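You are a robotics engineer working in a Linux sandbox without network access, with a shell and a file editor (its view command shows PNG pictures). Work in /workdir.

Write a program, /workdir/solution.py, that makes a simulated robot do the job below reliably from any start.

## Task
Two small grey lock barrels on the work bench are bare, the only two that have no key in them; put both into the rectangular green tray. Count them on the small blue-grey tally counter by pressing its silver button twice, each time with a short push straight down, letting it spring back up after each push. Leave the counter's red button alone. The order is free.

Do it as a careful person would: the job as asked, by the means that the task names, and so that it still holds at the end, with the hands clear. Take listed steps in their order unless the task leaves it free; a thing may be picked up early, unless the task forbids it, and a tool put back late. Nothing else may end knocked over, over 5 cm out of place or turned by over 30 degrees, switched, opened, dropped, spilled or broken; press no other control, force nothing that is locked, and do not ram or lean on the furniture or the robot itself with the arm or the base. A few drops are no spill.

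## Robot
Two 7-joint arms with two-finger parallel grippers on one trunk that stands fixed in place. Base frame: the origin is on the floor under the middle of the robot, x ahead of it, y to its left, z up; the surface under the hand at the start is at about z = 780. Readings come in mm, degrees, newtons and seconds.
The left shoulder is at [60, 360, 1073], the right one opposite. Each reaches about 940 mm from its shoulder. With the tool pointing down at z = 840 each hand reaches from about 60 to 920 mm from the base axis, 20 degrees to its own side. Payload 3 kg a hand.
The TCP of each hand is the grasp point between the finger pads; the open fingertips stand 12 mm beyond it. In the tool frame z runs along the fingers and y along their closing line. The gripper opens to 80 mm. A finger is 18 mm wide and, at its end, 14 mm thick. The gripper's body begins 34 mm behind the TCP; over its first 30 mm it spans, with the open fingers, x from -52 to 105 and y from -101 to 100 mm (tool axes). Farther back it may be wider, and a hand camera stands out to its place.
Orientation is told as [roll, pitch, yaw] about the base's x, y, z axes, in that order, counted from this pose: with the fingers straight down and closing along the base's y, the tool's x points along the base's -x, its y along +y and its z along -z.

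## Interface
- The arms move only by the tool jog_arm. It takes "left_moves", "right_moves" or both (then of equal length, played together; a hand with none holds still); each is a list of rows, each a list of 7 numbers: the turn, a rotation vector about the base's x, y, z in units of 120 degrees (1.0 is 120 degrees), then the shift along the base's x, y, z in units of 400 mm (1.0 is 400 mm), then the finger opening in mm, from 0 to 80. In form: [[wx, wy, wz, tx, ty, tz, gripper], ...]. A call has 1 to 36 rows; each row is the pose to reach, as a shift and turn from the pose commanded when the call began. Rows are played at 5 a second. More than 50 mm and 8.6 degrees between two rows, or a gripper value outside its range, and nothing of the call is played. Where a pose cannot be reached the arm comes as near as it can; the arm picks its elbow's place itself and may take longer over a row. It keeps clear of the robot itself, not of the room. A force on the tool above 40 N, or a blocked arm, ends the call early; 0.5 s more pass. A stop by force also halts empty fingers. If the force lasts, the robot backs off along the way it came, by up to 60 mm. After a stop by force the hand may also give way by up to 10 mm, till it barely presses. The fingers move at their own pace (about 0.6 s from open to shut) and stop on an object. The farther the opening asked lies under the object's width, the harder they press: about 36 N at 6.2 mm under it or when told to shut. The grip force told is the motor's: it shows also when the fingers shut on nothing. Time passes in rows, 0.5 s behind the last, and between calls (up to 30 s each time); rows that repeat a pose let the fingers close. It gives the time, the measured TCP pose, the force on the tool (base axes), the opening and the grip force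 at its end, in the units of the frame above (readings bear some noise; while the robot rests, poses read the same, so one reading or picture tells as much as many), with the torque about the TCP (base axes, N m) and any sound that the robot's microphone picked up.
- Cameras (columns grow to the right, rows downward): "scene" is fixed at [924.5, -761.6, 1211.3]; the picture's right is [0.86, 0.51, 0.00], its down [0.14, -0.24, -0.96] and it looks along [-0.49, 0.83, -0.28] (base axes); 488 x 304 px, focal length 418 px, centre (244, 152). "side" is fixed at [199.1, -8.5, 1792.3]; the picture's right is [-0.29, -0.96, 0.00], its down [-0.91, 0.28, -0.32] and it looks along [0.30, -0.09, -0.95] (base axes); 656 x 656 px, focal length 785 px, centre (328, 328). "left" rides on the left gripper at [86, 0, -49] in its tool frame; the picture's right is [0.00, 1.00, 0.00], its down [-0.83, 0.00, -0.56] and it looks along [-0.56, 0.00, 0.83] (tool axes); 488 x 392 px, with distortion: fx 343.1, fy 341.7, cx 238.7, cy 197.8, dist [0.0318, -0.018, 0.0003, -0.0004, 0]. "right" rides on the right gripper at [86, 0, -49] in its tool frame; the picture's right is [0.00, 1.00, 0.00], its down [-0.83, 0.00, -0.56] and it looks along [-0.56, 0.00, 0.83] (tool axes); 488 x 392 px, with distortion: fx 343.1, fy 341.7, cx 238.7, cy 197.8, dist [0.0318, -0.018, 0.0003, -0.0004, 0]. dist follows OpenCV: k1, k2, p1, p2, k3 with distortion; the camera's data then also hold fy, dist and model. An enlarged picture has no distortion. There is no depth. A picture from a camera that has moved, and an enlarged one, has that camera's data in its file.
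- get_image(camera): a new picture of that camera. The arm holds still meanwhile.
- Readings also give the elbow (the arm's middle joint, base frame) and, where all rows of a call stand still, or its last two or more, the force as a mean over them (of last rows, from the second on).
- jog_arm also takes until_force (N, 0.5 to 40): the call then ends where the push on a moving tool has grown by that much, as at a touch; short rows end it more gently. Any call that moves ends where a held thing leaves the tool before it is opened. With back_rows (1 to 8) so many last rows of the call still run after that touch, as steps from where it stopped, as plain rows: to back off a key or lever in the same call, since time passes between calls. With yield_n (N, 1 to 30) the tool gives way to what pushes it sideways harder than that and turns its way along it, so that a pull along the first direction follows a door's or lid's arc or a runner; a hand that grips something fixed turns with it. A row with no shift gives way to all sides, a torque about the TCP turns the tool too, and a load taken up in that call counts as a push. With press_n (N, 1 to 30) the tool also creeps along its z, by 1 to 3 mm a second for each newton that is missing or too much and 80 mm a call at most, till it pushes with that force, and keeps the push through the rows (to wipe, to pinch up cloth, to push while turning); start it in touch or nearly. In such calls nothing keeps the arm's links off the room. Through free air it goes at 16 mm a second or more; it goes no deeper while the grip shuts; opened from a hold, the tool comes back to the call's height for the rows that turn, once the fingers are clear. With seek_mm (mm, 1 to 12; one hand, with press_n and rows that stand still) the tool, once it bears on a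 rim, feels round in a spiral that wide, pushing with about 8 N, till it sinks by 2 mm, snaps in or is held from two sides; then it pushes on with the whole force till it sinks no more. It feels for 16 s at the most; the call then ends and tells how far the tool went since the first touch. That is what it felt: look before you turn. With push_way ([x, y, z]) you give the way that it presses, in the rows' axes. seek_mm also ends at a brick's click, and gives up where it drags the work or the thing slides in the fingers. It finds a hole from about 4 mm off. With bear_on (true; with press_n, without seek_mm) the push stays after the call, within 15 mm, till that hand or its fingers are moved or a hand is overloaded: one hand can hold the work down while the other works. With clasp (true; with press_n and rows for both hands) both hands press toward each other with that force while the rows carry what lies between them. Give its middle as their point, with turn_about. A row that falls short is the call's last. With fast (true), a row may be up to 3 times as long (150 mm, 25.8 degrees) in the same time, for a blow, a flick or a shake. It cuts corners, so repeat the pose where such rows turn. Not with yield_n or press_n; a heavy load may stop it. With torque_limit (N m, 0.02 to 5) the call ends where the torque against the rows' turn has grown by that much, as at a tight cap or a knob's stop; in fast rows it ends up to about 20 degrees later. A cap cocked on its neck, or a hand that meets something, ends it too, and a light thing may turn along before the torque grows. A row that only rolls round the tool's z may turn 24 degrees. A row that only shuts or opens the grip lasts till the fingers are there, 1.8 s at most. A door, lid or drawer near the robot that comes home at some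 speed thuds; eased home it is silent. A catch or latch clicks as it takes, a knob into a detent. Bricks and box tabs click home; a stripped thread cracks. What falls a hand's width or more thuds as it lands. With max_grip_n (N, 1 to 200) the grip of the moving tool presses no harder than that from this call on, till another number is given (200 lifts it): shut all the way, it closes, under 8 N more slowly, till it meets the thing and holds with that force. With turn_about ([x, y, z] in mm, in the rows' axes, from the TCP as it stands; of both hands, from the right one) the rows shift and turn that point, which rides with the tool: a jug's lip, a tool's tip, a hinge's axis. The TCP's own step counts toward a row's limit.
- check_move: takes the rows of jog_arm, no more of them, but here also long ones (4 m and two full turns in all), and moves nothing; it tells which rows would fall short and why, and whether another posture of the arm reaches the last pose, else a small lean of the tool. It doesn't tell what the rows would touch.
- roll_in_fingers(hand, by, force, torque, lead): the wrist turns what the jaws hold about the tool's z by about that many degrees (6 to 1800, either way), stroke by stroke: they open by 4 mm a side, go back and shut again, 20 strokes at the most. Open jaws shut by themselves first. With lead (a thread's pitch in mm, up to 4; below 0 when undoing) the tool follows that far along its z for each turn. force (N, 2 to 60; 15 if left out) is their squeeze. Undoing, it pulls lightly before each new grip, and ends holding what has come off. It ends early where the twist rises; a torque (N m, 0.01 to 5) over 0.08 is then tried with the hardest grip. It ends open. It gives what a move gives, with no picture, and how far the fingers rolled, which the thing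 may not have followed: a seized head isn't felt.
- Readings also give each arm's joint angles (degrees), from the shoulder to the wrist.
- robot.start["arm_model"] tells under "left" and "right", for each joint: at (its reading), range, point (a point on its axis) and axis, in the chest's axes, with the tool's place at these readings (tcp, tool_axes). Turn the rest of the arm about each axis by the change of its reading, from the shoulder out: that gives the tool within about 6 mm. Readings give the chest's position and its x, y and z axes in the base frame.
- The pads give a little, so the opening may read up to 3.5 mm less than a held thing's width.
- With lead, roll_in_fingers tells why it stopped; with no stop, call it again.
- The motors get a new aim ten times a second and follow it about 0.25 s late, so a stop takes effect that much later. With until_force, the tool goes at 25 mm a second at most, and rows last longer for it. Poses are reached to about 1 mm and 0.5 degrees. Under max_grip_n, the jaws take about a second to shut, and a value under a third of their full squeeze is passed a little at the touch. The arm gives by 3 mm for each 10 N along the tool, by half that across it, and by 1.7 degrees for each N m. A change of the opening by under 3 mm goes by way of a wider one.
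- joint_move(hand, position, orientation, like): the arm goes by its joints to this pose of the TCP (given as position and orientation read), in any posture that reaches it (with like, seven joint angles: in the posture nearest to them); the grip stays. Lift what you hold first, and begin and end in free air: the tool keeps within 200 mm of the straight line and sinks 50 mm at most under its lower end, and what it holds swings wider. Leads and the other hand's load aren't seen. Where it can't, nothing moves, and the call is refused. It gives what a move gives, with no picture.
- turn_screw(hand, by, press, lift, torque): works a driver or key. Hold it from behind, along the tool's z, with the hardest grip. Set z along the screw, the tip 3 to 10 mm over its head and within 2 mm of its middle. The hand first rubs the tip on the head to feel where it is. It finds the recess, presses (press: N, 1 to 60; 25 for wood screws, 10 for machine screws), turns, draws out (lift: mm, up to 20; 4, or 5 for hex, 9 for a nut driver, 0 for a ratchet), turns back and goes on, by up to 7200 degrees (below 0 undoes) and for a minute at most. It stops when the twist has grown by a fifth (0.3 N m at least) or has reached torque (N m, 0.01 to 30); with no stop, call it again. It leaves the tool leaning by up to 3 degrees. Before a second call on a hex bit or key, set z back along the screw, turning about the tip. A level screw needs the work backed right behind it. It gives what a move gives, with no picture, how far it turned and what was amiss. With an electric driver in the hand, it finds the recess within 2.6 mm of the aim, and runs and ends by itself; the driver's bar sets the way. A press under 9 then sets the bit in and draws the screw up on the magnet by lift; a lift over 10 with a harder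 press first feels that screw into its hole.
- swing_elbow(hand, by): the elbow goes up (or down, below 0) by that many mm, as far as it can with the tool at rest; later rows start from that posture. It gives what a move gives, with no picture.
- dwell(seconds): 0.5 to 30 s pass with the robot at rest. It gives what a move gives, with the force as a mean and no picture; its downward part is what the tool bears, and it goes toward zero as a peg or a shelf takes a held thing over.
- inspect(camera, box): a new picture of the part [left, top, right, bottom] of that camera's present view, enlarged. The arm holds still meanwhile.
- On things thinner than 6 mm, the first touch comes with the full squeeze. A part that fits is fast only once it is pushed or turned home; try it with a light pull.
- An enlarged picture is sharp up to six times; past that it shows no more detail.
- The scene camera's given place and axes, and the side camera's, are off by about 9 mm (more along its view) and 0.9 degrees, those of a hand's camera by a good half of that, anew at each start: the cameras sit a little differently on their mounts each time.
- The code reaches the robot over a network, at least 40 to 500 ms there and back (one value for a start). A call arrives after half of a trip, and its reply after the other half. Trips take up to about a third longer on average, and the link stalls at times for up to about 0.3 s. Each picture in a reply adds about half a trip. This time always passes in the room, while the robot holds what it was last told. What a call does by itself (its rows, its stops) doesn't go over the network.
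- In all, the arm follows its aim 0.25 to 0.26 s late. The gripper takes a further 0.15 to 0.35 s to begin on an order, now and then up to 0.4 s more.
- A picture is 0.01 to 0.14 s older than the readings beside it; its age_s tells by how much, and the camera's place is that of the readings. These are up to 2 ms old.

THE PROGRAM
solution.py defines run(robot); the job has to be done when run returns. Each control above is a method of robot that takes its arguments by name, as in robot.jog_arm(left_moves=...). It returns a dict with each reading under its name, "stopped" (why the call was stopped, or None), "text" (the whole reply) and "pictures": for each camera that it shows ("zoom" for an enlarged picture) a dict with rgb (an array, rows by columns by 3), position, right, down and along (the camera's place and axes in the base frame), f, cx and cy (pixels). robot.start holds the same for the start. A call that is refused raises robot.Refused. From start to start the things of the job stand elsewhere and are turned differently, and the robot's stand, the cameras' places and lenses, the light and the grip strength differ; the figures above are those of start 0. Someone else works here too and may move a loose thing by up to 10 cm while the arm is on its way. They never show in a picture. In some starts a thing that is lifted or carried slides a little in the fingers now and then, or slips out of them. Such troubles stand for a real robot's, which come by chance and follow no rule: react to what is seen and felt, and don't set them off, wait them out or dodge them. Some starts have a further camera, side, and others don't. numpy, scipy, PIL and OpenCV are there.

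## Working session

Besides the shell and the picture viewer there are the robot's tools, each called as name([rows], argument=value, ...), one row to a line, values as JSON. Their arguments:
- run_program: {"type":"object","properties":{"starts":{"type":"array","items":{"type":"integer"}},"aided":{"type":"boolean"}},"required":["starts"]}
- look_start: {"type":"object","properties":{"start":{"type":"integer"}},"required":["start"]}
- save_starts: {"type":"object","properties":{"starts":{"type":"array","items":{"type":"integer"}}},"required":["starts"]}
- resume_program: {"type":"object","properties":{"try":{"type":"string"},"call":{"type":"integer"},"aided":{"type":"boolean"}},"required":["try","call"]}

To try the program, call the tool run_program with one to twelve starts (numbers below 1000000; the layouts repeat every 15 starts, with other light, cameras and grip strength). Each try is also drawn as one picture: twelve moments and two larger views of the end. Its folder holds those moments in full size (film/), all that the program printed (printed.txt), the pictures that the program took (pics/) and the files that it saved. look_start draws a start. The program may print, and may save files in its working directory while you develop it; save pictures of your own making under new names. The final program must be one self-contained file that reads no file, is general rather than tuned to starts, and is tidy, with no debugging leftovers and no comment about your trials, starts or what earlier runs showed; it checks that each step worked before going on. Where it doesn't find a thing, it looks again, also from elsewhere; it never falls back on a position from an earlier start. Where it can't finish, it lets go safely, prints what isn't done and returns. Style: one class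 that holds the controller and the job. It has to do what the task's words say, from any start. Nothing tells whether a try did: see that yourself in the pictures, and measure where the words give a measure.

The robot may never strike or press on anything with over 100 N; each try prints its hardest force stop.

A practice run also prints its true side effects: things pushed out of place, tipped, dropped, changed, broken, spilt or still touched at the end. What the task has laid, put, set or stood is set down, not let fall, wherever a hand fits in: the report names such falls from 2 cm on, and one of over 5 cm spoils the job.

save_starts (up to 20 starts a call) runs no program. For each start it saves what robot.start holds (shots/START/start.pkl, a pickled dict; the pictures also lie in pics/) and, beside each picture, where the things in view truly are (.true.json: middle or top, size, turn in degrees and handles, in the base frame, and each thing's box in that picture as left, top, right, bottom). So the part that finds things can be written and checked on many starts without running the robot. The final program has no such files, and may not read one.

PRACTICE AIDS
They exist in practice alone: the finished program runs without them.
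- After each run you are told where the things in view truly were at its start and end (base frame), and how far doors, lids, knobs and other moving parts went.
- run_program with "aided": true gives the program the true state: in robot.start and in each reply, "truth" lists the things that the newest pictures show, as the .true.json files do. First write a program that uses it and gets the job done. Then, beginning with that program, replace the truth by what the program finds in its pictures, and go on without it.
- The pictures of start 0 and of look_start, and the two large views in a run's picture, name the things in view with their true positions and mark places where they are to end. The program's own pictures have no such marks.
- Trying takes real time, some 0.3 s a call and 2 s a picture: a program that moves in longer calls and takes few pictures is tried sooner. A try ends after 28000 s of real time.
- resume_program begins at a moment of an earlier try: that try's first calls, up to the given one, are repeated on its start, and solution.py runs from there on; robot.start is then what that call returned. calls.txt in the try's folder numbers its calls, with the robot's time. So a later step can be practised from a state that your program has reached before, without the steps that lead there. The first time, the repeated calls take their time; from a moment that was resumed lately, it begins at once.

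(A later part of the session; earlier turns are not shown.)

run_program(starts=[1500,2251,3002,4503,5254,6005,7506,8257,9008,10509,11260,12011])

```text
start 1500: the program ran to its end; ended at 160 s after 88 calls; force stops 0; side effects: none; picture: runs/015_start1500/film.png
truly, at the start (base frame, mm): lock barrel middle [784.0, 83.0, 786.0], turned -150.0 degrees; parts tray middle [394.0, -209.0, 797.0], turned -115.0 degrees; lock barrel middle [529.0, -7.0, 786.0], turned 87.0 degrees; count key middle [504.0, -293.0, 830.0], slid to -0.0 (shut 0.0, open 6.0); sample key middle [560.0, 490.0, 855.0], turned 90.0 degrees; grease pump middle [607.0, 800.0, 976.0], slid to -0.0 (shut 0.0, open 22.0); test lock middle [560.0, 496.0, 832.0], turned to 0.0 degrees (shut 0.0, open 90.0); zero key middle [504.0, -264.0, 830.0], slid to -0.0 (shut 0.0, open 6.0); key middle [538.0, 652.0, 807.0], turned 91.0 degrees; spare key middle [533.0, 658.0, 809.0], turned to -8.0 degrees (shut -14.0, open 150.0); parts tray middle [565.0, 625.0, 797.0], turned 178.0 degrees; key middle [598.0, 645.0, 792.0], turned 52.0 degrees; spare key middle [599.0, 658.0, 798.0], turned to 0.6 degrees (shut -40.0, open 150.0); desk lamp middle [365.0, -551.0, 1008.0], turned 145.0 degrees; jar lid middle [715.0, 640.0, 859.0], turned 70.0 degrees; lock set middle [597.0, -252.0, 786.0], turned -95.0 degrees
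truly, at the end (base frame, mm): lock barrel middle [374.0, -207.0, 790.0], turned -114.0 degrees; parts tray middle [394.0, -210.0, 797.0], turned -115.0 degrees; lock barrel middle [397.0, -237.0, 790.0], turned 154.0 degrees; count key middle [504.0, -293.0, 830.0], slid to -0.0 (shut 0.0, open 6.0); zero key middle [504.0, -264.0, 830.0], slid to -0.0 (shut 0.0, open 6.0); lock set middle [645.0, -36.0, 789.0], turned 150.0 degrees; key pair middle [694.0, -98.0, 809.0], turned 79.0 degrees; lock set middle [597.0, -252.0, 786.0], turned -95.0 degrees; lock set middle [700.0, -151.0, 812.0], turned -51.0 degrees; lock set middle [687.0, -136.0, 794.0], turned -80.0 degrees; lock set middle [704.0, -78.0, 799.0], turned 4.0 degrees; key pair middle [724.0, -94.0, 803.0], turned 29.0 degrees; lock set middle [703.0, -187.0, 804.0], turned -3.0 degrees; key pair middle [694.0, -212.0, 793.0], turned -53.0 degrees; key pair middle [707.0, -154.0, 786.0], turned -71.0 degrees; lock set middle [713.0, -82.0, 788.0], turned 97.0 degrees
truly, parts that move: count key slides from 0 (shut) to 6 (open) mm: -0 at the start, -0 to -0 on the way, -0 at the end; grease pump slides from 0 (shut) to 22 (open) mm: -0 at the start, -0 to -0 on the way, -0 at the end; test lock turns from 0 (shut) to 90 (open) degrees: 0 at the start, 0 to 0 on the way, 0 at the end; zero key slides from 0 (shut) to 6 (open) mm: -0 at the start, -0 to -0 on the way, -0 at the end; spare key turns from -14 (shut) to 150 (open) degrees: -8 at the start, -8 to -8 on the way, -8 at the end; spare key turns from -40 (shut) to 150 (open) degrees: 0.6 at the start, 0.6 to 0.6 on the way, 0.6 at the end; spare key turns from -30 (shut) to 150 (open) degrees: -0 at the start, -0 to -0 on the way, -0 at the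 end
Done: 2 of 2 barrels in the tray, 2 of 2 counted.

start 2251: the program ran to its end; ended at 165 s after 88 calls; force stops 1, the hardest at 40 N; side effects: none; picture: runs/015_start2251/film.png
truly, at the start (base frame, mm): lock barrel middle [784.0, 83.0, 786.0], turned -150.0 degrees; parts tray middle [369.0, -77.0, 797.0], turned 116.0 degrees; lock barrel middle [529.0, -7.0, 786.0], turned 87.0 degrees; count key middle [504.0, -293.0, 830.0], slid to -0.0 (shut 0.0, open 6.0); zero key middle [504.0, -264.0, 830.0], slid to -0.0 (shut 0.0, open 6.0); lock set middle [645.0, -36.0, 789.0], turned 150.0 degrees; lock set middle [777.0, -72.0, 831.0], turned -107.0 degrees; lock set middle [768.0, -51.0, 804.0], turned 179.0 degrees; lock set middle [779.0, -67.0, 818.0], turned 143.0 degrees; lock set middle [704.0, -78.0, 799.0], turned 4.0 degrees; desk lamp middle [365.0, -550.0, 1008.0], turned 145.0 degrees; key pair middle [729.0, -48.0, 792.0], turned -164.0 degrees; lock set middle [597.0, -252.0, 786.0], turned -95.0 degrees; lock set middle [597.0, -353.0, 786.0], turned 95.0 degrees; lock set middle [737.0, 270.0, 795.0], turned 104.0 degrees; key pair middle [724.0, -93.0, 803.0], turned 29.0 degrees
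truly, at the end (base frame, mm): lock barrel middle [351.0, -80.0, 790.0], turned -64.0 degrees; parts tray middle [369.0, -77.0, 797.0], turned 116.0 degrees; lock barrel middle [395.0, -91.0, 790.0], turned 26.0 degrees; count key middle [504.0, -293.0, 830.0], slid to -0.0 (shut 0.0, open 6.0); zero key middle [504.0, -264.0, 830.0], slid to -0.0 (shut 0.0, open 6.0); lock set middle [645.0, -36.0, 789.0], turned 150.0 degrees; key pair middle [694.0, -98.0, 809.0], turned 79.0 degrees; lock set middle [597.0, -252.0, 786.0], turned -95.0 degrees; lock set middle [700.0, -151.0, 812.0], turned -51.0 degrees; lock set middle [687.0, -136.0, 794.0], turned -80.0 degrees; lock set middle [704.0, -78.0, 799.0], turned 4.0 degrees; key pair middle [724.0, -93.0, 803.0], turned 29.0 degrees; lock set middle [703.0, -186.0, 804.0], turned -3.0 degrees; key pair middle [694.0, -211.0, 793.0], turned -53.0 degrees; key pair middle [707.0, -154.0, 786.0], turned -71.0 degrees; lock set middle [713.0, -81.0, 788.0], turned 97.0 degrees
truly, parts that move: count key slides from 0 (shut) to 6 (open) mm: -0 at the start, -0 to 4.1 on the way, -0 at the end; zero key slides from 0 (shut) to 6 (open) mm: -0 at the start, -0 to -0 on the way, -0 at the end
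The push was cut short: stopped in row 5 (right hand): the force on the tool passed its limit at 40 N (the readings are from after the stop); the commanded pose is now the measured one
Done: 2 of 2 barrels in the tray, 2 of 2 counted.

start 3002: the program ran to its end; ended at 168 s after 88 calls; force stops 0; side effects: none; picture: runs/015_start3002/film.png
truly, at the start (base frame, mm): lock barrel middle [784.0, 83.0, 786.0], turned -150.0 degrees; parts tray middle [337.0, -191.0, 797.0], turned -93.0 degrees; lock barrel middle [529.0, -7.0, 786.0], turned 87.0 degrees; count key middle [504.0, -293.0, 830.0], slid to -0.0 (shut 0.0, open 6.0); zero key middle [504.0, -264.0, 830.0], slid to -0.0 (shut 0.0, open 6.0); desk lamp middle [365.0, -551.0, 1008.0], turned 145.0 degrees; lock set middle [597.0, -252.0, 786.0], turned -95.0 degrees; lock set middle [597.0, -353.0, 786.0], turned 95.0 degrees; key pair middle [708.0, -316.0, 801.0], turned -11.0 degrees; desk lamp switch middle [285.0, -583.0, 802.0], slid to -0.0 (shut 0.0, open 2.0); lock set middle [645.0, -36.0, 789.0], turned 150.0 degrees; key pair middle [694.0, -212.0, 793.0], turned -53.0 degrees; lock set middle [700.0, -151.0, 812.0], turned -51.0 degrees; key pair middle [703.0, -245.0, 789.0], turned -29.0 degrees; lock set middle [719.0, -250.0, 802.0], turned 28.0 degrees; lock set middle [703.0, -187.0, 804.0], turned -3.0 degrees
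truly, at the end (base frame, mm): lock barrel middle [317.0, -200.0, 790.0], turned -95.0 degrees; parts tray middle [337.0, -191.0, 797.0], turned -93.0 degrees; lock barrel middle [353.0, -216.0, 790.0], turned 177.0 degrees; count key middle [504.0, -293.0, 830.0], slid to -0.0 (shut 0.0, open 6.0); zero key middle [504.0, -264.0, 830.0], slid to -0.0 (shut 0.0, open 6.0); lock set middle [645.0, -36.0, 789.0], turned 150.0 degrees; key pair middle [694.0, -98.0, 809.0], turned 79.0 degrees; lock set middle [597.0, -252.0, 786.0], turned -95.0 degrees; lock set middle [700.0, -151.0, 812.0], turned -51.0 degrees; lock set middle [687.0, -136.0, 794.0], turned -80.0 degrees; lock set middle [704.0, -78.0, 799.0], turned 4.0 degrees; key pair middle [724.0, -94.0, 803.0], turned 29.0 degrees; lock set middle [703.0, -187.0, 804.0], turned -3.0 degrees; key pair middle [694.0, -212.0, 793.0], turned -53.0 degrees; key pair middle [707.0, -154.0, 786.0], turned -71.0 degrees; lock set middle [713.0, -82.0, 788.0], turned 97.0 degrees
truly, parts that move: count key slides from 0 (shut) to 6 (open) mm: -0 at the start, -0 to -0 on the way, -0 at the end; zero key slides from 0 (shut) to 6 (open) mm: -0 at the start, -0 to -0 on the way, -0 at the end; desk lamp switch slides from 0 (shut) to 2 (open) mm: -0 at the start, -0 to -0 on the way, -0 at the end
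Done: 2 of 2 barrels in the tray, 2 of 2 counted.

start 4503: the program ran to its end; ended at 168 s after 96 calls; force stops 1, the hardest at 40 N; side effects: none; picture: runs/015_start4503/film.png
truly, at the start (base frame, mm): lock barrel middle [784.0, 83.0, 786.0], turned -150.0 degrees; parts tray middle [418.0, -57.0, 797.0], turned 116.0 degrees; lock barrel middle [529.0, -7.0, 786.0], turned 87.0 degrees; count key middle [504.0, -293.0, 830.0], slid to -0.0 (shut 0.0, open 6.0); zero key middle [504.0, -264.0, 830.0], slid to -0.0 (shut 0.0, open 6.0); lock set middle [737.0, 270.0, 795.0], turned 104.0 degrees; lock set middle [645.0, -36.0, 789.0], turned 150.0 degrees; key pair middle [779.0, 261.0, 795.0], turned 119.0 degrees; key pair middle [745.0, 294.0, 808.0], turned 15.0 degrees; key pair middle [760.0, 280.0, 788.0], turned -30.0 degrees; key pair middle [792.0, 287.0, 803.0], turned 154.0 degrees; lock set middle [768.0, -51.0, 804.0], turned 179.0 degrees; lock set middle [777.0, -72.0, 831.0], turned -107.0 degrees; lock set middle [779.0, -67.0, 818.0], turned 143.0 degrees; lock set middle [704.0, -78.0, 799.0], turned 4.0 degrees; lock set middle [799.0, 294.0, 803.0], turned -12.0 degrees
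truly, at the end (base frame, mm): lock barrel middle [402.0, 9.0, 790.0], turned -64.0 degrees; parts tray middle [416.0, 29.0, 797.0], turned 116.0 degrees; lock barrel middle [437.0, 14.0, 790.0], turned -154.0 degrees; count key middle [504.0, -293.0, 830.0], slid to -0.0 (shut 0.0, open 6.0); zero key middle [504.0, -264.0, 830.0], slid to -0.0 (shut 0.0, open 6.0); lock set middle [645.0, -36.0, 789.0], turned 150.0 degrees; key pair middle [694.0, -98.0, 809.0], turned 79.0 degrees; lock set middle [597.0, -252.0, 786.0], turned -95.0 degrees; lock set middle [700.0, -151.0, 812.0], turned -51.0 degrees; lock set middle [687.0, -136.0, 794.0], turned -80.0 degrees; lock set middle [704.0, -78.0, 799.0], turned 4.0 degrees; key pair middle [724.0, -93.0, 803.0], turned 29.0 degrees; lock set middle [703.0, -186.0, 804.0], turned -3.0 degrees; key pair middle [694.0, -211.0, 793.0], turned -53.0 degrees; key pair middle [707.0, -154.0, 786.0], turned -71.0 degrees; lock set middle [713.0, -81.0, 788.0], turned 97.0 degrees
truly, parts that move: count key slides from 0 (shut) to 6 (open) mm: -0 at the start, -0 to 4.5 on the way, -0 at the end; zero key slides from 0 (shut) to 6 (open) mm: -0 at the start, -0 to -0 on the way, -0 at the end
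Trying again: the tray did not look as it should from close by
The push was cut short: stopped in row 5 (right hand): the force on the tool passed its limit at 40 N (the readings are from after the stop); the commanded pose is now the measured one
Done: 2 of 2 barrels in the tray, 2 of 2 counted.

start 5254: the program ran to its end; ended at 179 s after 94 calls; force stops 0; side effects: none; picture: runs/015_start5254/film.png
truly, at the start (base frame, mm): lock barrel middle [834.0, 33.0, 786.0], turned -150.0 degrees; parts tray middle [438.0, -240.0, 797.0], turned -33.0 degrees; lock barrel middle [579.0, -57.0, 786.0], turned 87.0 degrees; count key middle [554.0, -343.0, 830.0], slid to -0.0 (shut 0.0, open 6.0); zero key middle [554.0, -314.0, 830.0], slid to -0.0 (shut 0.0, open 6.0); desk lamp middle [415.0, -601.0, 1008.0], turned 145.0 degrees; lock set middle [695.0, -86.0, 789.0], turned 150.0 degrees; lock set middle [647.0, -403.0, 786.0], turned 95.0 degrees; lock set middle [647.0, -302.0, 786.0], turned -95.0 degrees; lock set middle [787.0, 220.0, 795.0], turned 104.0 degrees; key pair middle [795.0, 244.0, 808.0], turned 15.0 degrees
truly, at the end (base frame, mm): lock barrel middle [439.0, -257.0, 790.0], turned 147.0 degrees; parts tray middle [439.0, -241.0, 797.0], turned -33.0 degrees; lock barrel middle [467.0, -242.0, 790.0], turned 57.0 degrees; count key middle [554.0, -343.0, 830.0], slid to -0.0 (shut 0.0, open 6.0); zero key middle [554.0, -314.0, 830.0], slid to -0.0 (shut 0.0, open 6.0); lock set middle [695.0, -86.0, 789.0], turned 150.0 degrees; key pair middle [744.0, -148.0, 809.0], turned 79.0 degrees; lock set middle [647.0, -302.0, 786.0], turned -95.0 degrees; lock set middle [750.0, -201.0, 812.0], turned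 -51.0 degrees; lock set middle [737.0, -186.0, 794.0], turned -80.0 degrees; lock set middle [754.0, -128.0, 799.0], turned 4.0 degrees; key pair middle [774.0, -144.0, 803.0], turned 29.0 degrees
truly, parts that move: count key slides from 0 (shut) to 6 (open) mm: -0 at the start, -0 to -0 on the way, -0 at the end; zero key slides from 0 (shut) to 6 (open) mm: -0 at the start, -0 to -0 on the way, -0 at the end
Done: 2 of 2 barrels in the tray, 2 of 2 counted.

start 6005: the program ran to its end; ended at 168 s after 92 calls; force stops 0; side effects: none; picture: runs/015_start6005/film.png
truly, at the start (base frame, mm): lock barrel middle [784.0, 83.0, 786.0], turned -150.0 degrees; parts tray middle [335.0, -117.0, 797.0], turned -136.0 degrees; lock barrel middle [529.0, -7.0, 786.0], turned 87.0 degrees; count key middle [504.0, -293.0, 830.0], slid to -0.0 (shut 0.0, open 6.0); sample key middle [560.0, 490.0, 855.0], turned 90.0 degrees; zero key middle [504.0, -264.0, 830.0], slid to -0.0 (shut 0.0, open 6.0); grease pump middle [607.0, 800.0, 976.0], slid to -0.0 (shut 0.0, open 22.0); test lock middle [560.0, 496.0, 832.0], turned to 0.0 degrees (shut 0.0, open 90.0); key middle [538.0, 652.0, 807.0], turned 91.0 degrees; spare key middle [533.0, 658.0, 809.0], turned to -8.0 degrees (shut -14.0, open 150.0); desk lamp middle [365.0, -551.0, 1008.0], turned 145.0 degrees; parts tray middle [565.0, 625.0, 797.0], turned 178.0 degrees; key middle [598.0, 645.0, 792.0], turned 52.0 degrees; spare key middle [599.0, 658.0, 798.0], turned to 0.6 degrees (shut -40.0, open 150.0); jar lid middle [715.0, 640.0, 859.0], turned 70.0 degrees; lock set middle [597.0, -353.0, 786.0], turned 95.0 degrees
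truly, at the end (base frame, mm): lock barrel middle [310.0, -110.0, 790.0], turned -137.0 degrees; parts tray middle [335.0, -117.0, 797.0], turned -136.0 degrees; lock barrel middle [329.0, -145.0, 790.0], turned 133.0 degrees; count key middle [504.0, -293.0, 830.0], slid to -0.0 (shut 0.0, open 6.0); zero key middle [504.0, -264.0, 830.0], slid to -0.0 (shut 0.0, open 6.0); lock set middle [645.0, -36.0, 789.0], turned 150.0 degrees; key pair middle [694.0, -98.0, 809.0], turned 79.0 degrees; lock set middle [597.0, -252.0, 786.0], turned -95.0 degrees; lock set middle [700.0, -151.0, 812.0], turned -51.0 degrees; lock set middle [687.0, -136.0, 794.0], turned -80.0 degrees; lock set middle [704.0, -78.0, 799.0], turned 4.0 degrees; key pair middle [724.0, -94.0, 803.0], turned 29.0 degrees; lock set middle [703.0, -187.0, 804.0], turned -3.0 degrees; key pair middle [694.0, -212.0, 793.0], turned -53.0 degrees; key pair middle [707.0, -154.0, 786.0], turned -71.0 degrees; lock set middle [713.0, -82.0, 788.0], turned 97.0 degrees
truly, parts that move: count key slides from 0 (shut) to 6 (open) mm: -0 at the start, -0 to -0 on the way, -0 at the end; zero key slides from 0 (shut) to 6 (open) mm: -0 at the start, -0 to -0 on the way, -0 at the end; grease pump slides from 0 (shut) to 22 (open) mm: -0 at the start, -0 to -0 on the way, -0 at the end; test lock turns from 0 (shut) to 90 (open) degrees: 0 at the start, 0 to 0 on the way, 0 at the end; spare key turns from -14 (shut) to 150 (open) degrees: -8 at the start, -8 to -8 on the way, -8 at the end; spare key turns from -40 (shut) to 150 (open) degrees: 0.6 at the start, 0.6 to 0.6 on the way, 0.6 at the end; spare key turns from -30 (shut) to 150 (open) degrees: -0 at the start, -0 to -0 on the way, -0 at the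 end
Done: 2 of 2 barrels in the tray, 2 of 2 counted.

start 7506: the program ran to its end; ended at 171 s after 88 calls; force stops 0; side effects: none; picture: runs/015_start7506/film.png
truly, at the start (base frame, mm): lock barrel middle [784.0, 83.0, 786.0], turned -150.0 degrees; parts tray middle [412.0, -53.0, 797.0], turned -12.0 degrees; lock barrel middle [529.0, -7.0, 786.0], turned 87.0 degrees; count key middle [504.0, -293.0, 830.0], slid to -0.0 (shut 0.0, open 6.0); zero key middle [504.0, -264.0, 830.0], slid to -0.0 (shut 0.0, open 6.0); lock set middle [597.0, -353.0, 786.0], turned 95.0 degrees; key pair middle [708.0, -316.0, 801.0], turned -11.0 degrees; lock set middle [597.0, -252.0, 786.0], turned -95.0 degrees; key tote middle [691.0, -521.0, 830.0], turned 100.0 degrees; key pair middle [730.0, -323.0, 801.0], turned 82.0 degrees; lock set middle [737.0, 270.0, 795.0], turned 104.0 degrees; lock set middle [743.0, -284.0, 810.0], turned -90.0 degrees; lock set middle [719.0, -250.0, 802.0], turned 28.0 degrees; lock set middle [785.0, -313.0, 818.0], turned 14.0 degrees; lock set middle [771.0, -359.0, 819.0], turned 56.0 degrees; key pair middle [745.0, 294.0, 808.0], turned 15.0 degrees
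truly, at the end (base frame, mm): lock barrel middle [416.0, -75.0, 790.0], turned 169.0 degrees; parts tray middle [412.0, -53.0, 797.0], turned -12.0 degrees; lock barrel middle [438.0, -41.0, 790.0], turned 77.0 degrees; count key middle [504.0, -293.0, 830.0], slid to -0.0 (shut 0.0, open 6.0); zero key middle [504.0, -264.0, 830.0], slid to -0.0 (shut 0.0, open 6.0); lock set middle [645.0, -36.0, 789.0], turned 150.0 degrees; key pair middle [694.0, -98.0, 809.0], turned 79.0 degrees; lock set middle [597.0, -252.0, 786.0], turned -95.0 degrees; lock set middle [700.0, -151.0, 812.0], turned -51.0 degrees; lock set middle [687.0, -136.0, 794.0], turned -80.0 degrees; lock set middle [704.0, -78.0, 799.0], turned 4.0 degrees; key pair middle [724.0, -94.0, 803.0], turned 29.0 degrees; lock set middle [703.0, -187.0, 804.0], turned -3.0 degrees; key pair middle [694.0, -212.0, 793.0], turned -53.0 degrees; key pair middle [707.0, -154.0, 786.0], turned -71.0 degrees; lock set middle [713.0, -82.0, 788.0], turned 97.0 degrees
truly, parts that move: count key slides from 0 (shut) to 6 (open) mm: -0 at the start, -0 to -0 on the way, -0 at the end; zero key slides from 0 (shut) to 6 (open) mm: -0 at the start, -0 to -0 on the way, -0 at the end
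Done: 2 of 2 barrels in the tray, 2 of 2 counted.

start 8257: the program ran to its end; ended at 179 s after 94 calls; force stops 1, the hardest at 40 N; side effects: none; picture: runs/015_start8257/film.png
truly, at the start (base frame, mm): lock barrel middle [784.0, 33.0, 786.0], turned -150.0 degrees; parts tray middle [348.0, -86.0, 797.0], turned 105.0 degrees; lock barrel middle [529.0, -57.0, 786.0], turned 87.0 degrees; count key middle [504.0, -343.0, 830.0], slid to -0.0 (shut 0.0, open 6.0); sample key middle [560.0, 440.0, 855.0], turned 90.0 degrees; grease pump middle [607.0, 750.0, 976.0], slid to -0.0 (shut 0.0, open 22.0); key middle [538.0, 602.0, 807.0], turned 91.0 degrees; test lock middle [560.0, 446.0, 832.0], turned to 0.0 degrees (shut 0.0, open 90.0); spare key middle [533.0, 608.0, 809.0], turned to -8.0 degrees (shut -14.0, open 150.0); parts tray middle [565.0, 575.0, 797.0], turned 178.0 degrees; key middle [598.0, 595.0, 792.0], turned 52.0 degrees; spare key middle [599.0, 608.0, 798.0], turned to 0.6 degrees (shut -40.0, open 150.0); jar lid middle [715.0, 590.0, 859.0], turned 70.0 degrees; zero key middle [504.0, -314.0, 830.0], slid to -0.0 (shut 0.0, open 6.0); wash jar middle [715.0, 590.0, 821.0], turned 70.0 degrees; lock set middle [597.0, -403.0, 786.0], turned 95.0 degrees
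truly, at the end (base frame, mm): lock barrel middle [330.0, -97.0, 790.0], turned -74.0 degrees; parts tray middle [348.0, -86.0, 797.0], turned 105.0 degrees; lock barrel middle [369.0, -106.0, 790.0], turned -166.0 degrees; count key middle [504.0, -343.0, 830.0], slid to -0.0 (shut 0.0, open 6.0); zero key middle [504.0, -314.0, 830.0], slid to -0.0 (shut 0.0, open 6.0); lock set middle [645.0, -86.0, 789.0], turned 150.0 degrees; key pair middle [694.0, -148.0, 809.0], turned 79.0 degrees; lock set middle [700.0, -201.0, 812.0], turned -51.0 degrees; lock set middle [704.0, -128.0, 799.0], turned 4.0 degrees; lock set middle [687.0, -186.0, 794.0], turned -80.0 degrees; key pair middle [724.0, -144.0, 803.0], turned 29.0 degrees; lock set middle [597.0, -302.0, 786.0], turned -95.0 degrees; lock set middle [713.0, -132.0, 788.0], turned 97.0 degrees; lock set middle [703.0, -237.0, 804.0], turned -3.0 degrees; key pair middle [707.0, -204.0, 786.0], turned -71.0 degrees; key pair middle [694.0, -262.0, 793.0], turned -53.0 degrees
truly, parts that move: count key slides from 0 (shut) to 6 (open) mm: -0 at the start, -0 to 4.5 on the way, -0 at the end; grease pump slides from 0 (shut) to 22 (open) mm: -0 at the start, -0 to -0 on the way, -0 at the end; test lock turns from 0 (shut) to 90 (open) degrees: 0 at the start, 0 to 0 on the way, 0 at the end; spare key turns from -14 (shut) to 150 (open) degrees: -8 at the start, -8 to -8 on the way, -8 at the end; spare key turns from -40 (shut) to 150 (open) degrees: 0.6 at the start, 0.6 to 0.6 on the way, 0.6 at the end; zero key slides from 0 (shut) to 6 (open) mm: -0 at the start, -0 to -0 on the way, -0 at the end; spare key turns from -30 (shut) to 150 (open) degrees: -0 at the start, -0 to -0 on the way, -0 at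 the end
The push was cut short: stopped in row 4 (right hand): the force on the tool passed its limit at 40 N (the readings are from after the stop); the commanded pose is now the measured one
Done: 2 of 2 barrels in the tray, 2 of 2 counted.

start 9008: the program ran to its end; ended at 162 s after 88 calls; force stops 1, the hardest at 40 N; side effects: none; picture: runs/015_start9008/film.png
truly, at the start (base frame, mm): lock barrel middle [784.0, 83.0, 786.0], turned -150.0 degrees; parts tray middle [457.0, -150.0, 797.0], turned 51.0 degrees; lock barrel middle [529.0, -7.0, 786.0], turned 87.0 degrees; count key middle [504.0, -293.0, 830.0], slid to -0.0 (shut 0.0, open 6.0); zero key middle [504.0, -264.0, 830.0], slid to -0.0 (shut 0.0, open 6.0); lock set middle [597.0, -353.0, 786.0], turned 95.0 degrees; key pair middle [708.0, -316.0, 801.0], turned -11.0 degrees; lock set middle [597.0, -252.0, 786.0], turned -95.0 degrees; key pair middle [730.0, -323.0, 801.0], turned 82.0 degrees; lock set middle [743.0, -284.0, 810.0], turned -90.0 degrees; key tote middle [691.0, -521.0, 830.0], turned 100.0 degrees; lock set middle [719.0, -250.0, 802.0], turned 28.0 degrees; lock set middle [785.0, -313.0, 818.0], turned 14.0 degrees; lock set middle [771.0, -359.0, 819.0], turned 56.0 degrees; lock set middle [733.0, -264.0, 796.0], turned 55.0 degrees; lock set middle [719.0, -304.0, 790.0], turned 23.0 degrees
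truly, at the end (base frame, mm): lock barrel middle [431.0, -149.0, 790.0], turned -129.0 degrees; parts tray middle [457.0, -150.0, 797.0], turned 51.0 degrees; lock barrel middle [452.0, -179.0, 790.0], turned 141.0 degrees; count key middle [504.0, -293.0, 830.0], slid to -0.0 (shut 0.0, open 6.0); zero key middle [504.0, -264.0, 830.0], slid to -0.0 (shut 0.0, open 6.0); lock set middle [645.0, -36.0, 789.0], turned 150.0 degrees; key pair middle [694.0, -98.0, 809.0], turned 79.0 degrees; lock set middle [597.0, -252.0, 786.0], turned -95.0 degrees; lock set middle [700.0, -151.0, 812.0], turned -51.0 degrees; lock set middle [687.0, -136.0, 794.0], turned -80.0 degrees; lock set middle [704.0, -78.0, 799.0], turned 4.0 degrees; key pair middle [724.0, -94.0, 803.0], turned 29.0 degrees; lock set middle [703.0, -187.0, 804.0], turned -3.0 degrees; key pair middle [694.0, -212.0, 793.0], turned -53.0 degrees; key pair middle [707.0, -154.0, 786.0], turned -71.0 degrees; lock set middle [713.0, -82.0, 788.0], turned 97.0 degrees
truly, parts that move: count key slides from 0 (shut) to 6 (open) mm: -0 at the start, -0 to 4.7 on the way, -0 at the end; zero key slides from 0 (shut) to 6 (open) mm: -0 at the start, -0 to -0 on the way, -0 at the end
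The push was cut short: stopped in row 5 (right hand): the force on the tool passed its limit at 40 N (the readings are from after the stop); the commanded pose is now the measured one
Done: 2 of 2 barrels in the tray, 2 of 2 counted.

start 10509: the program ran to its end; ended at 177 s after 94 calls; force stops 0; side effects: none; picture: runs/015_start10509/film.png
truly, at the start (base frame, mm): lock barrel middle [784.0, 33.0, 786.0], turned -150.0 degrees; parts tray middle [430.0, -184.0, 797.0], turned 70.0 degrees; lock barrel middle [529.0, -57.0, 786.0], turned 87.0 degrees; count key middle [504.0, -343.0, 830.0], slid to -0.0 (shut 0.0, open 6.0); zero key middle [504.0, -314.0, 830.0], slid to -0.0 (shut 0.0, open 6.0); lock set middle [597.0, -302.0, 786.0], turned -95.0 degrees; lock set middle [597.0, -403.0, 786.0], turned 95.0 degrees; desk lamp middle [365.0, -600.0, 1008.0], turned 145.0 degrees; lock set middle [645.0, -86.0, 789.0], turned 150.0 degrees; lock set middle [700.0, -201.0, 812.0], turned -51.0 degrees; key pair middle [708.0, -365.0, 801.0], turned -11.0 degrees; lock set middle [703.0, -236.0, 804.0], turned -3.0 degrees; key pair middle [694.0, -261.0, 793.0], turned -53.0 degrees; lock set middle [719.0, -299.0, 802.0], turned 28.0 degrees
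truly, at the end (base frame, mm): lock barrel middle [407.0, -187.0, 790.0], turned -109.0 degrees; parts tray middle [430.0, -184.0, 797.0], turned 70.0 degrees; lock barrel middle [436.0, -211.0, 790.0], turned 159.0 degrees; count key middle [504.0, -343.0, 830.0], slid to -0.0 (shut 0.0, open 6.0); zero key middle [504.0, -314.0, 830.0], slid to -0.0 (shut 0.0, open 6.0); lock set middle [645.0, -86.0, 789.0], turned 150.0 degrees; key pair middle [694.0, -148.0, 809.0], turned 79.0 degrees; lock set middle [700.0, -201.0, 812.0], turned -51.0 degrees; lock set middle [704.0, -128.0, 799.0], turned 4.0 degrees; lock set middle [687.0, -186.0, 794.0], turned -80.0 degrees; key pair middle [724.0, -143.0, 803.0], turned 29.0 degrees; lock set middle [597.0, -302.0, 786.0], turned -95.0 degrees; lock set middle [713.0, -131.0, 788.0], turned 97.0 degrees; lock set middle [703.0, -236.0, 804.0], turned -3.0 degrees; key pair middle [707.0, -204.0, 786.0], turned -71.0 degrees; key pair middle [729.0, -98.0, 792.0], turned -164.0 degrees
truly, parts that move: count key slides from 0 (shut) to 6 (open) mm: -0 at the start, -0 to -0 on the way, -0 at the end; zero key slides from 0 (shut) to 6 (open) mm: -0 at the start, -0 to -0 on the way, -0 at the end
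Done: 2 of 2 barrels in the tray, 2 of 2 counted.

start 11260: the program ran to its end; ended at 154 s after 88 calls; force stops 0; side effects: none; picture: runs/015_start11260/film.png
truly, at the start (base frame, mm): lock barrel middle [834.0, 133.0, 786.0], turned -150.0 degrees; parts tray middle [381.0, 14.0, 797.0], turned -86.0 degrees; lock barrel middle [579.0, 43.0, 786.0], turned 87.0 degrees; count key middle [554.0, -243.0, 830.0], slid to -0.0 (shut 0.0, open 6.0); zero key middle [554.0, -214.0, 830.0], slid to -0.0 (shut 0.0, open 6.0); lock set middle [647.0, -202.0, 786.0], turned -95.0 degrees; desk lamp middle [415.0, -501.0, 1008.0], turned 145.0 degrees; lock set middle [647.0, -303.0, 786.0], turned 95.0 degrees; key pair middle [758.0, -266.0, 801.0], turned -11.0 degrees; lock set middle [750.0, -101.0, 812.0], turned -51.0 degrees; key pair middle [744.0, -162.0, 793.0], turned -53.0 degrees; lock set middle [753.0, -137.0, 804.0], turned -3.0 degrees; key pair middle [753.0, -195.0, 789.0], turned -29.0 degrees; lock set middle [769.0, -200.0, 802.0], turned 28.0 degrees; lock set middle [695.0, 14.0, 789.0], turned 150.0 degrees; lock set middle [783.0, -214.0, 796.0], turned 55.0 degrees
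truly, at the end (base frame, mm): lock barrel middle [357.0, 0.0, 790.0], turned -85.0 degrees; parts tray middle [381.0, 14.0, 797.0], turned -86.0 degrees; lock barrel middle [396.0, -8.0, 790.0], turned -176.0 degrees; count key middle [554.0, -243.0, 830.0], slid to -0.0 (shut 0.0, open 6.0); zero key middle [554.0, -214.0, 830.0], slid to -0.0 (shut 0.0, open 6.0); lock set middle [647.0, -202.0, 786.0], turned -95.0 degrees; lock set middle [695.0, 14.0, 789.0], turned 150.0 degrees; lock set middle [750.0, -101.0, 812.0], turned -51.0 degrees; key pair middle [744.0, -48.0, 809.0], turned 79.0 degrees; lock set middle [737.0, -86.0, 794.0], turned -80.0 degrees; lock set middle [753.0, -137.0, 804.0], turned -3.0 degrees; lock set middle [647.0, -303.0, 786.0], turned 95.0 degrees; key pair middle [744.0, -162.0, 793.0], turned -53.0 degrees; lock set middle [754.0, -28.0, 799.0], turned 4.0 degrees; key pair middle [774.0, -44.0, 803.0], turned 29.0 degrees; key pair middle [753.0, -195.0, 789.0], turned -29.0 degrees
truly, parts that move: count key slides from 0 (shut) to 6 (open) mm: -0 at the start, -0 to -0 on the way, -0 at the end; zero key slides from 0 (shut) to 6 (open) mm: -0 at the start, -0 to -0 on the way, -0 at the end
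Done: 2 of 2 barrels in the tray, 2 of 2 counted.

start 12011: the program ran to its end; ended at 164 s after 88 calls; force stops 0; side effects: none; picture: runs/015_start12011/film.png
truly, at the start (base frame, mm): lock barrel middle [784.0, 33.0, 786.0], turned -150.0 degrees; parts tray middle [381.0, -177.0, 797.0], turned -47.0 degrees; lock barrel middle [529.0, -57.0, 786.0], turned 87.0 degrees; count key middle [504.0, -343.0, 830.0], slid to -0.0 (shut 0.0, open 6.0); zero key middle [504.0, -314.0, 830.0], slid to -0.0 (shut 0.0, open 6.0); lock set middle [645.0, -86.0, 789.0], turned 150.0 degrees; lock set middle [597.0, -403.0, 786.0], turned 95.0 degrees; lock set middle [704.0, -128.0, 799.0], turned 4.0 degrees; key pair middle [694.0, -148.0, 809.0], turned 79.0 degrees; lock set middle [597.0, -302.0, 786.0], turned -95.0 degrees; desk lamp middle [365.0, -601.0, 1008.0], turned 145.0 degrees; key pair middle [708.0, -366.0, 801.0], turned -11.0 degrees; key tote middle [691.0, -571.0, 830.0], turned 100.0 degrees; key pair middle [728.0, -98.0, 792.0], turned -164.0 degrees; key pair middle [724.0, -144.0, 803.0], turned 29.0 degrees; lock set middle [768.0, -101.0, 804.0], turned 179.0 degrees
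truly, at the end (base frame, mm): lock barrel middle [370.0, -199.0, 790.0], turned 133.0 degrees; parts tray middle [381.0, -177.0, 797.0], turned -47.0 degrees; lock barrel middle [409.0, -183.0, 790.0], turned 42.0 degrees; count key middle [504.0, -343.0, 830.0], slid to -0.0 (shut 0.0, open 6.0); zero key middle [504.0, -314.0, 830.0], slid to -0.0 (shut 0.0, open 6.0); lock set middle [645.0, -86.0, 789.0], turned 150.0 degrees; key pair middle [694.0, -148.0, 809.0], turned 79.0 degrees; lock set middle [700.0, -201.0, 812.0], turned -51.0 degrees; lock set middle [704.0, -128.0, 799.0], turned 4.0 degrees; lock set middle [687.0, -186.0, 794.0], turned -80.0 degrees; key pair middle [724.0, -144.0, 803.0], turned 29.0 degrees; lock set middle [597.0, -302.0, 786.0], turned -95.0 degrees; lock set middle [713.0, -132.0, 788.0], turned 97.0 degrees; lock set middle [703.0, -237.0, 804.0], turned -3.0 degrees; key pair middle [707.0, -204.0, 786.0], turned -71.0 degrees; key pair middle [728.0, -98.0, 792.0], turned -164.0 degrees
truly, parts that move: count key slides from 0 (shut) to 6 (open) mm: -0 at the start, -0 to -0 on the way, -0 at the end; zero key slides from 0 (shut) to 6 (open) mm: -0 at the start, -0 to -0 on the way, -0 at the end
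Done: 2 of 2 barrels in the tray, 2 of 2 counted.
```

```bash
cd /workdir && ls runs/015_start2251 runs/015_start2251/pics | head -60; tail -25 runs/015_start2251/calls.txt | cut -c1-260; cat dev/mm.py; cat dev/build.sh; ls dev
```

```text
runs/015_start2251:
calls.txt
film
film.png
pics
printed.txt
solution.py

runs/015_start2251/pics:
000_left.json
000_left.png
000_right.json
000_right.png
000_scene.json
000_scene.png
000_side.json
000_side.png
006_left.json
006_left.png
009_left.json
009_left.png
011_left.json
011_left.png
014_left.json
014_left.png
016_left.json
016_left.png
019_left.json
019_left.png
021_left.json
021_left.png
025_left.json
025_left.png
035_left.json
035_left.png
042_left.json
042_left.png
044_left.json
044_left.png
047_left.json
047_left.png
049_left.json
049_left.png
052_left.json
052_left.png
055_left.json
055_left.png
066_left.json
066_left.png
073_left.json
073_left.png
082_right.json
082_right.png
084_right.json
084_right.png
087_right.json
087_right.png
089_right.json
089_right.png
092_right.json
64 126.6 s get_image
65 129.7 s jog_arm
66 129.8 s get_image
67 132.7 s jog_arm
68 132.8 s get_image
69 135.7 s jog_arm
70 135.8 s get_image
71 140.9 s jog_arm
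72 141.0 s get_image
73 144.3 s jog_arm
74 144.4 s get_image
75 145.7 s jog_arm
76 145.8 s get_image
77 148.0 s jog_arm
78 150.0 s jog_arm
79 151.6 s jog_arm
80 151.7 s get_image
81 153.8 s jog_arm
82 155.3 s jog_arm
83 156.9 s jog_arm
84 157.0 s get_image
85 160.1 s jog_arm
86 160.2 s get_image
87 163.0 s jog_arm
88 164.8 s jog_arm
import sys,cv2,numpy as np
out=sys.argv[1]; nc=int(sys.argv[2]); fs=sys.argv[3:]
ims=[]
for f in fs:
    im=cv2.imread(f); h,w=im.shape[:2]; s=min(488/w,392/h); im=cv2.resize(im,None,fx=s,fy=s,interpolation=cv2.INTER_AREA) if s!=1 else im
    c=np.zeros((392,488,3),np.uint8); c[:im.shape[0],:im.shape[1]]=im[:392,:488]
    cv2.putText(c,'/'.join(f.split('/')[-3:]).replace('pics/','')[:-4],(4,14),0,0.45,(0,255,255),1); ims.append(c)
while len(ims)%nc: ims.append(ims[0]*0)
cv2.imwrite(out,np.vstack([np.hstack(ims[i:i+nc]) for i in range(0,len(ims),nc)]))
cat /workdir/main.py /workdir/dev/shim.py > /workdir/solution.py
a.png
b.png
base.py
build.sh
cal.py
chk.py
ctr.py
dc.py
dc2.py
disp.pkl
feat.py
gp.py
hm.py
kp.pkl
kp.py
kp2.pkl
kp2.py
lamp.py
m_left.png
m_right.png
m_scene.png
m_side.png
masks.py
mkfault.py
mm.py
mont.py
off.py
rep.py
shim.py
sum.py
summ.py
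t1.py
tin.py
tr.py
v1.py
v2.py
v3.py
```

```bash
cd /workdir && cat dev/shim.py; ls runs/014_start7; cat dev/tr.py; cat > dev/last.py <<'EOF'
import sys,glob,json,cv2,numpy as np
# crop of the counter in the last picture that shows the red button from close by, for each run of a batch
run=sys.argv[1]; out=sys.argv[2]
tiles=[]
for d in sorted(glob.glob(f'/workdir/runs/{run}_start*'),key=lambda s:int(s.split('start')[-1])):
    fs=sorted(glob.glob(d+'/pics/*_right.png'))
    row=[]
    for f in fs[-3:]:
        im=cv2.imread(f); b,g,r=[im[...,i].astype(float) for i in range(3)]
        m=((r>1.5*g)&(r>1.5*b)&(r>60)).astype(np.uint8)
        n,l,st,c=cv2.connectedComponentsWithStats(m)
        if n<2: row.append(np.zeros((150,150,3),np.uint8)); continue
        k=1+st[1:,4].argmax(); x,y=map(int,c[k])
        p=cv2.copyMakeBorder(im,150,150,150,150,cv2.BORDER_CONSTANT)[y+150-110:y+150+40,x+150-45:x+150+105].copy()
        row.append(p)
    t=np.hstack(row); cv2.putText(t,d.split('start')[-1],(3,145),0,0.5,(0,255,255),1); tiles.append(t)
while len(tiles)%3: tiles.append(tiles[0]*0)
cv2.imwrite(out,np.vstack([np.hstack(tiles[i:i+3]) for i in range(0,len(tiles),3)]))
EOF
python dev/last.py 015 dev/a.png
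```

```text
import pickle as _pickle, sys as _sys, time as _time, traceback as _tb
class _Logged:
    def __init__(s, robot):
        s._r = robot; s.start = robot.start; s.Refused = robot.Refused; s.log = [("start", {}, robot.start)]; s.f = open("trace.txt", "w")
    def __getattr__(s, name):
        def call(**kw):
            fr = _sys._getframe(1); chain = []
            while fr and len(chain) < 8:
                if not fr.f_code.co_name.startswith("<") and fr.f_code.co_name != "run": chain.append(fr.f_code.co_name)
                if fr.f_code.co_name == "run": break
                fr = fr.f_back
            tag = ">".join(reversed(chain))
            l = getattr(s._r, name)(**kw); s.log.append((tag, kw, l))
            h = "left" if "left_moves" in kw else "right"
            if name == "jog_arm":
                s.f.write(f"{len(s.log)-1} t{l['time_s']} {tag} {h[0]} n{len(kw[h+'_moves'])} {l[h+'_position']} {l[h+'_orientation']} F{l[h+'_contact_force']} w{l[h+'_gripper_width']} q7={l[h+'_joint angles'][6]} {l['stopped'] or ''} {l.get('heard') or ''}\n")
            else:
                s.f.write(f"{len(s.log)-1} {tag} {name} {kw}\n")
            return l
        return call
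def run(robot):
    r = _Logged(robot)
    import builtins
    def pr(*a):
        builtins.print(len(r.log) - 1, *a); r.f.write("## " + " ".join(map(str, a)) + "\n")
    globals()["print"] = pr
    job = BarrelJob(r)
    try:
        job.run()
    finally:
        r.f.write(f"mount {job.mount} bench {job.bench}\n"); r.f.close()
        _pickle.dump(r.log, open("log.pkl", "wb"))
calls.txt
film
film.png
log.pkl
pics
printed.txt
solution.py
trace.txt
import sys,re
for run in sys.argv[1:]:
    print('==',run); out=[]
    for l in open(f'/workdir/runs/{run}/trace.txt'):
        l=l.rstrip()
        if l.startswith(('##','mount')): out.append(l[:200]); continue
        if 'get_image' in l: continue
        l=l.replace('fill_tray>','').replace('>move>jog','').replace('>travel','~').replace('>jog','').replace('_barrels','').replace('_barrel','').replace('stopped in row','STOP').replace('the force on the tool changed by as much as','uf')
        l=re.sub(r'(\d)\.\d(?=[,\]])',r'\1',l).replace(', ',',')
        if ('look_at' in l or 'look_from' in l or 'work_with' in l or 'withdraw' in l) and 'STOP' not in l:
            t=l.split(); k=t[2].split('>look')[0].replace('find_','')
            out.append(f"   {t[0]} {k} {t[5]}{t[6]}"); continue
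        out.append(l[:170])
    print('\n'.join(out))
```

View /workdir/dev/a.png

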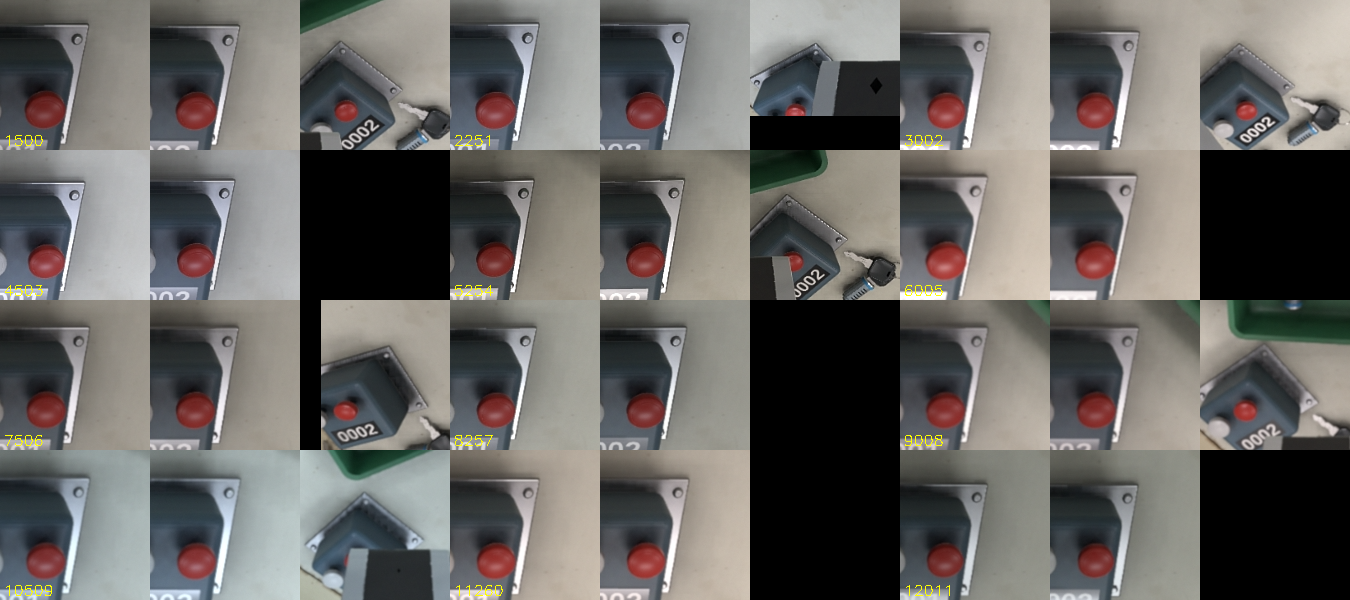

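```bash
cd /workdir && cat > dev/last.py <<'EOF'
import sys,glob,json,cv2,numpy as np
# crops of the counter in the close pictures taken before and after the pushes
run=sys.argv[1]; out=sys.argv[2]
tiles=[]
for d in sorted(glob.glob(f'/workdir/runs/{run}_start*'),key=lambda s:int(s.split('start')[-1])):
    row=[]
    for f in sorted(glob.glob(d+'/pics/*_right.png')+glob.glob(d+'/pics/*_left.png')):
        im=cv2.imread(f); b,g,r=[im[...,i].astype(float) for i in range(3)]
        m=((r>1.5*g)&(r>1.5*b)&(r>60)).astype(np.uint8)
        n,l,st,c=cv2.connectedComponentsWithStats(m)
        if n<2: continue
        k=1+st[1:,4].argmax(); x,y=map(int,c[k])
        if st[k,4]<750 or not 150<x<400: continue
        row.append(cv2.copyMakeBorder(im,150,150,150,150,cv2.BORDER_CONSTANT)[y+150-30:y+150+90,x+150-110:x+150+40].copy())
    row=([np.zeros((120,150,3),np.uint8)]*3+row)[-3:]
    t=np.hstack(row); cv2.putText(t,d.split('start')[-1],(3,115),0,0.5,(0,255,255),1); tiles.append(t)
while len(tiles)%3: tiles.append(tiles[0]*0)
cv2.imwrite(out,np.vstack([np.hstack(tiles[i:i+3]) for i in range(0,len(tiles),3)]))
EOF
python dev/last.py 015 dev/a.png
grep -h "push" runs/01[0-4]*/trace.txt | cut -c1-220 | tail -30
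```

```text
101 t185.8 count_barrels>push>push>jog r n8 [503.1, -296.2, 850.1] [0.0, -0.1, -0.2] F[-0.5, 0.3, -1.0] w0.3 q7=10.3  click
105 t191.8 count_barrels>push>push>jog r n8 [502.2, -296.4, 850.3] [0.0, -0.1, -0.2] F[0.5, 0.2, 0.3] w0.3 q7=10.3  click
103 t215.6 count_barrels>push>push>jog r n8 [502.3, -347.5, 854.1] [0.2, -0.2, -0.2] F[0.3, 0.3, 0.1] w0.0 q7=2.8  click
107 t222.4 count_barrels>push>push>jog r n8 [502.0, -346.3, 854.2] [0.1, 0.1, -0.1] F[1.0, 0.7, 0.1] w0.0 q7=3.1  click
105 t226.6 count_barrels>push>push>jog r n8 [505.0, -296.6, 852.4] [0.0, 0.0, -0.1] F[0.9, -0.4, -0.6] w0.0 q7=10.8  click
109 t233.5 count_barrels>push>push>jog r n8 [504.0, -296.0, 852.2] [-0.1, 0.0, -0.1] F[0.3, -0.2, -0.1] w0.0 q7=10.9  click
99 t195.2 count_barrels>push>push>jog r n8 [503.3, -347.0, 852.5] [0.3, 0.1, -0.2] F[0.6, -0.4, -0.2] w0.1 q7=2.9  click
103 t201.3 count_barrels>push>push>jog r n8 [503.2, -347.0, 852.6] [0.3, 0.1, -0.2] F[-0.1, 0.8, -1.2] w0.1 q7=2.8  click
97 t192.7 count_barrels>push>push>jog r n8 [502.3, -294.7, 852.5] [0.0, -0.1, 0.1] F[-0.2, 0.9, 0.8] w0.2 q7=12.1  click
101 t198.9 count_barrels>push>push>jog r n8 [502.2, -294.8, 852.7] [0.0, -0.1, 0.1] F[1.1, 0.6, -0.6] w0.2 q7=12.0  click
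97 t190.1 count_barrels>push>push>jog r n8 [504.6, -294.7, 852.1] [0.0, 0.1, 0.1] F[-0.4, -0.3, 0.7] w0.0 q7=10.9  click
101 t196.1 count_barrels>push>push>jog r n8 [505.0, -293.9, 852.3] [0.0, 0.1, 0.1] F[0.6, 0.0, -1.1] w0.0 q7=10.9  click
97 t187.3 count_barrels>push>push>jog r n8 [502.8, -296.5, 853.3] [0.2, 0.1, -0.1] F[0.1, 0.1, -0.2] w0.2 q7=10.4  click
101 t193.2 count_barrels>push>push>jog r n8 [502.3, -296.7, 853.6] [0.2, 0.1, -0.1] F[0.7, 0.5, 0.2] w0.2 q7=10.3  click
97 t207.0 count_barrels>push>push>jog r n8 [503.3, -293.0, 855.1] [-0.1, 0.0, 0.1] F[0.6, 0.1, -1.0] w0.0 q7=10.8  
101 t213.9 count_barrels>push>push>jog r n8 [504.0, -293.6, 853.8] [-0.1, 0.0, 0.1] F[-0.2, -0.6, 0.9] w0.0 q7=10.8  
103 t204.6 count_barrels>push>push>jog r n8 [553.8, -345.9, 851.5] [-0.2, 0.0, -0.2] F[-0.1, 0.3, -0.5] w0.2 q7=5.8  click
107 t211.0 count_barrels>push>push>jog r n8 [554.1, -345.8, 851.3] [-0.2, 0.0, -0.2] F[-0.3, 0.4, -0.5] w0.2 q7=5.7  click
103 t221.2 count_barrels>push>push>jog r n8 [500.5, -346.9, 851.8] [0.1, 0.1, 0.2] F[0.5, 0.0, -0.5] w0.0 q7=2.8  click
107 t228.3 count_barrels>push>push>jog r n8 [501.9, -347.4, 851.4] [0.1, 0.1, 0.2] F[0.4, -0.3, 0.6] w0.0 q7=2.7  click
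80 t146.7 count_barrels>push>push>jog r n8 [503.3, -296.4, 852.5] [-0.1, -0.2, -0.1] F[-0.6, -0.7, 0.1] w0.0 q7=10.3  click
84 t152.7 count_barrels>push>push>jog r n8 [502.9, -296.8, 851.2] [-0.1, -0.2, -0.1] F[-0.6, 0.1, -0.5] w0.0 q7=10.3  click
96 t198.6 count_barrels>push>push>jog r n8 [502.5, -347.0, 852.7] [0.0, 0.0, 0.0] F[0.6, -0.2, 0.2] w0.0 q7=3.1  click
100 t205.4 count_barrels>push>push>jog r n8 [503.3, -347.1, 853.8] [0.0, -0.1, 0.0] F[0.0, -0.1, 0.0] w0.0 q7=3.0  click
84 t177.7 count_barrels>push>jog r n7 [502.4, -292.9, 853.6] [-0.1, 0.0, -0.1] F[1.2, -1.0, -1.0] w0.1 q7=11.2  click
88 t184.4 count_barrels>push>jog r n7 [503.5, -294.9, 854.1] [-0.1, 0.0, -0.1] F[0.9, -0.1, -0.7] w0.1 q7=10.9  click
86 t178.2 count_barrels>push>jog r n7 [502.8, -296.2, 853.6] [0.0, 0.1, 0.0] F[-0.3, -0.4, -0.6] w0.0 q7=10.4  click
90 t184.6 count_barrels>push>jog r n7 [503.1, -296.0, 853.7] [0.0, 0.2, 0.0] F[-0.5, 0.5, -0.1] w0.0 q7=10.4  click
84 t183.6 count_barrels>push>jog r n7 [501.5, -347.9, 852.2] [-0.2, 0.0, -0.3] F[-0.4, -0.7, 0.1] w0.0 q7=3.9  click
88 t190.6 count_barrels>push>jog r n7 [501.9, -349.1, 851.5] [0.2, 0.0, 0.2] F[-0.6, 0.2, 0.2] w0.0 q7=2.2  click
```

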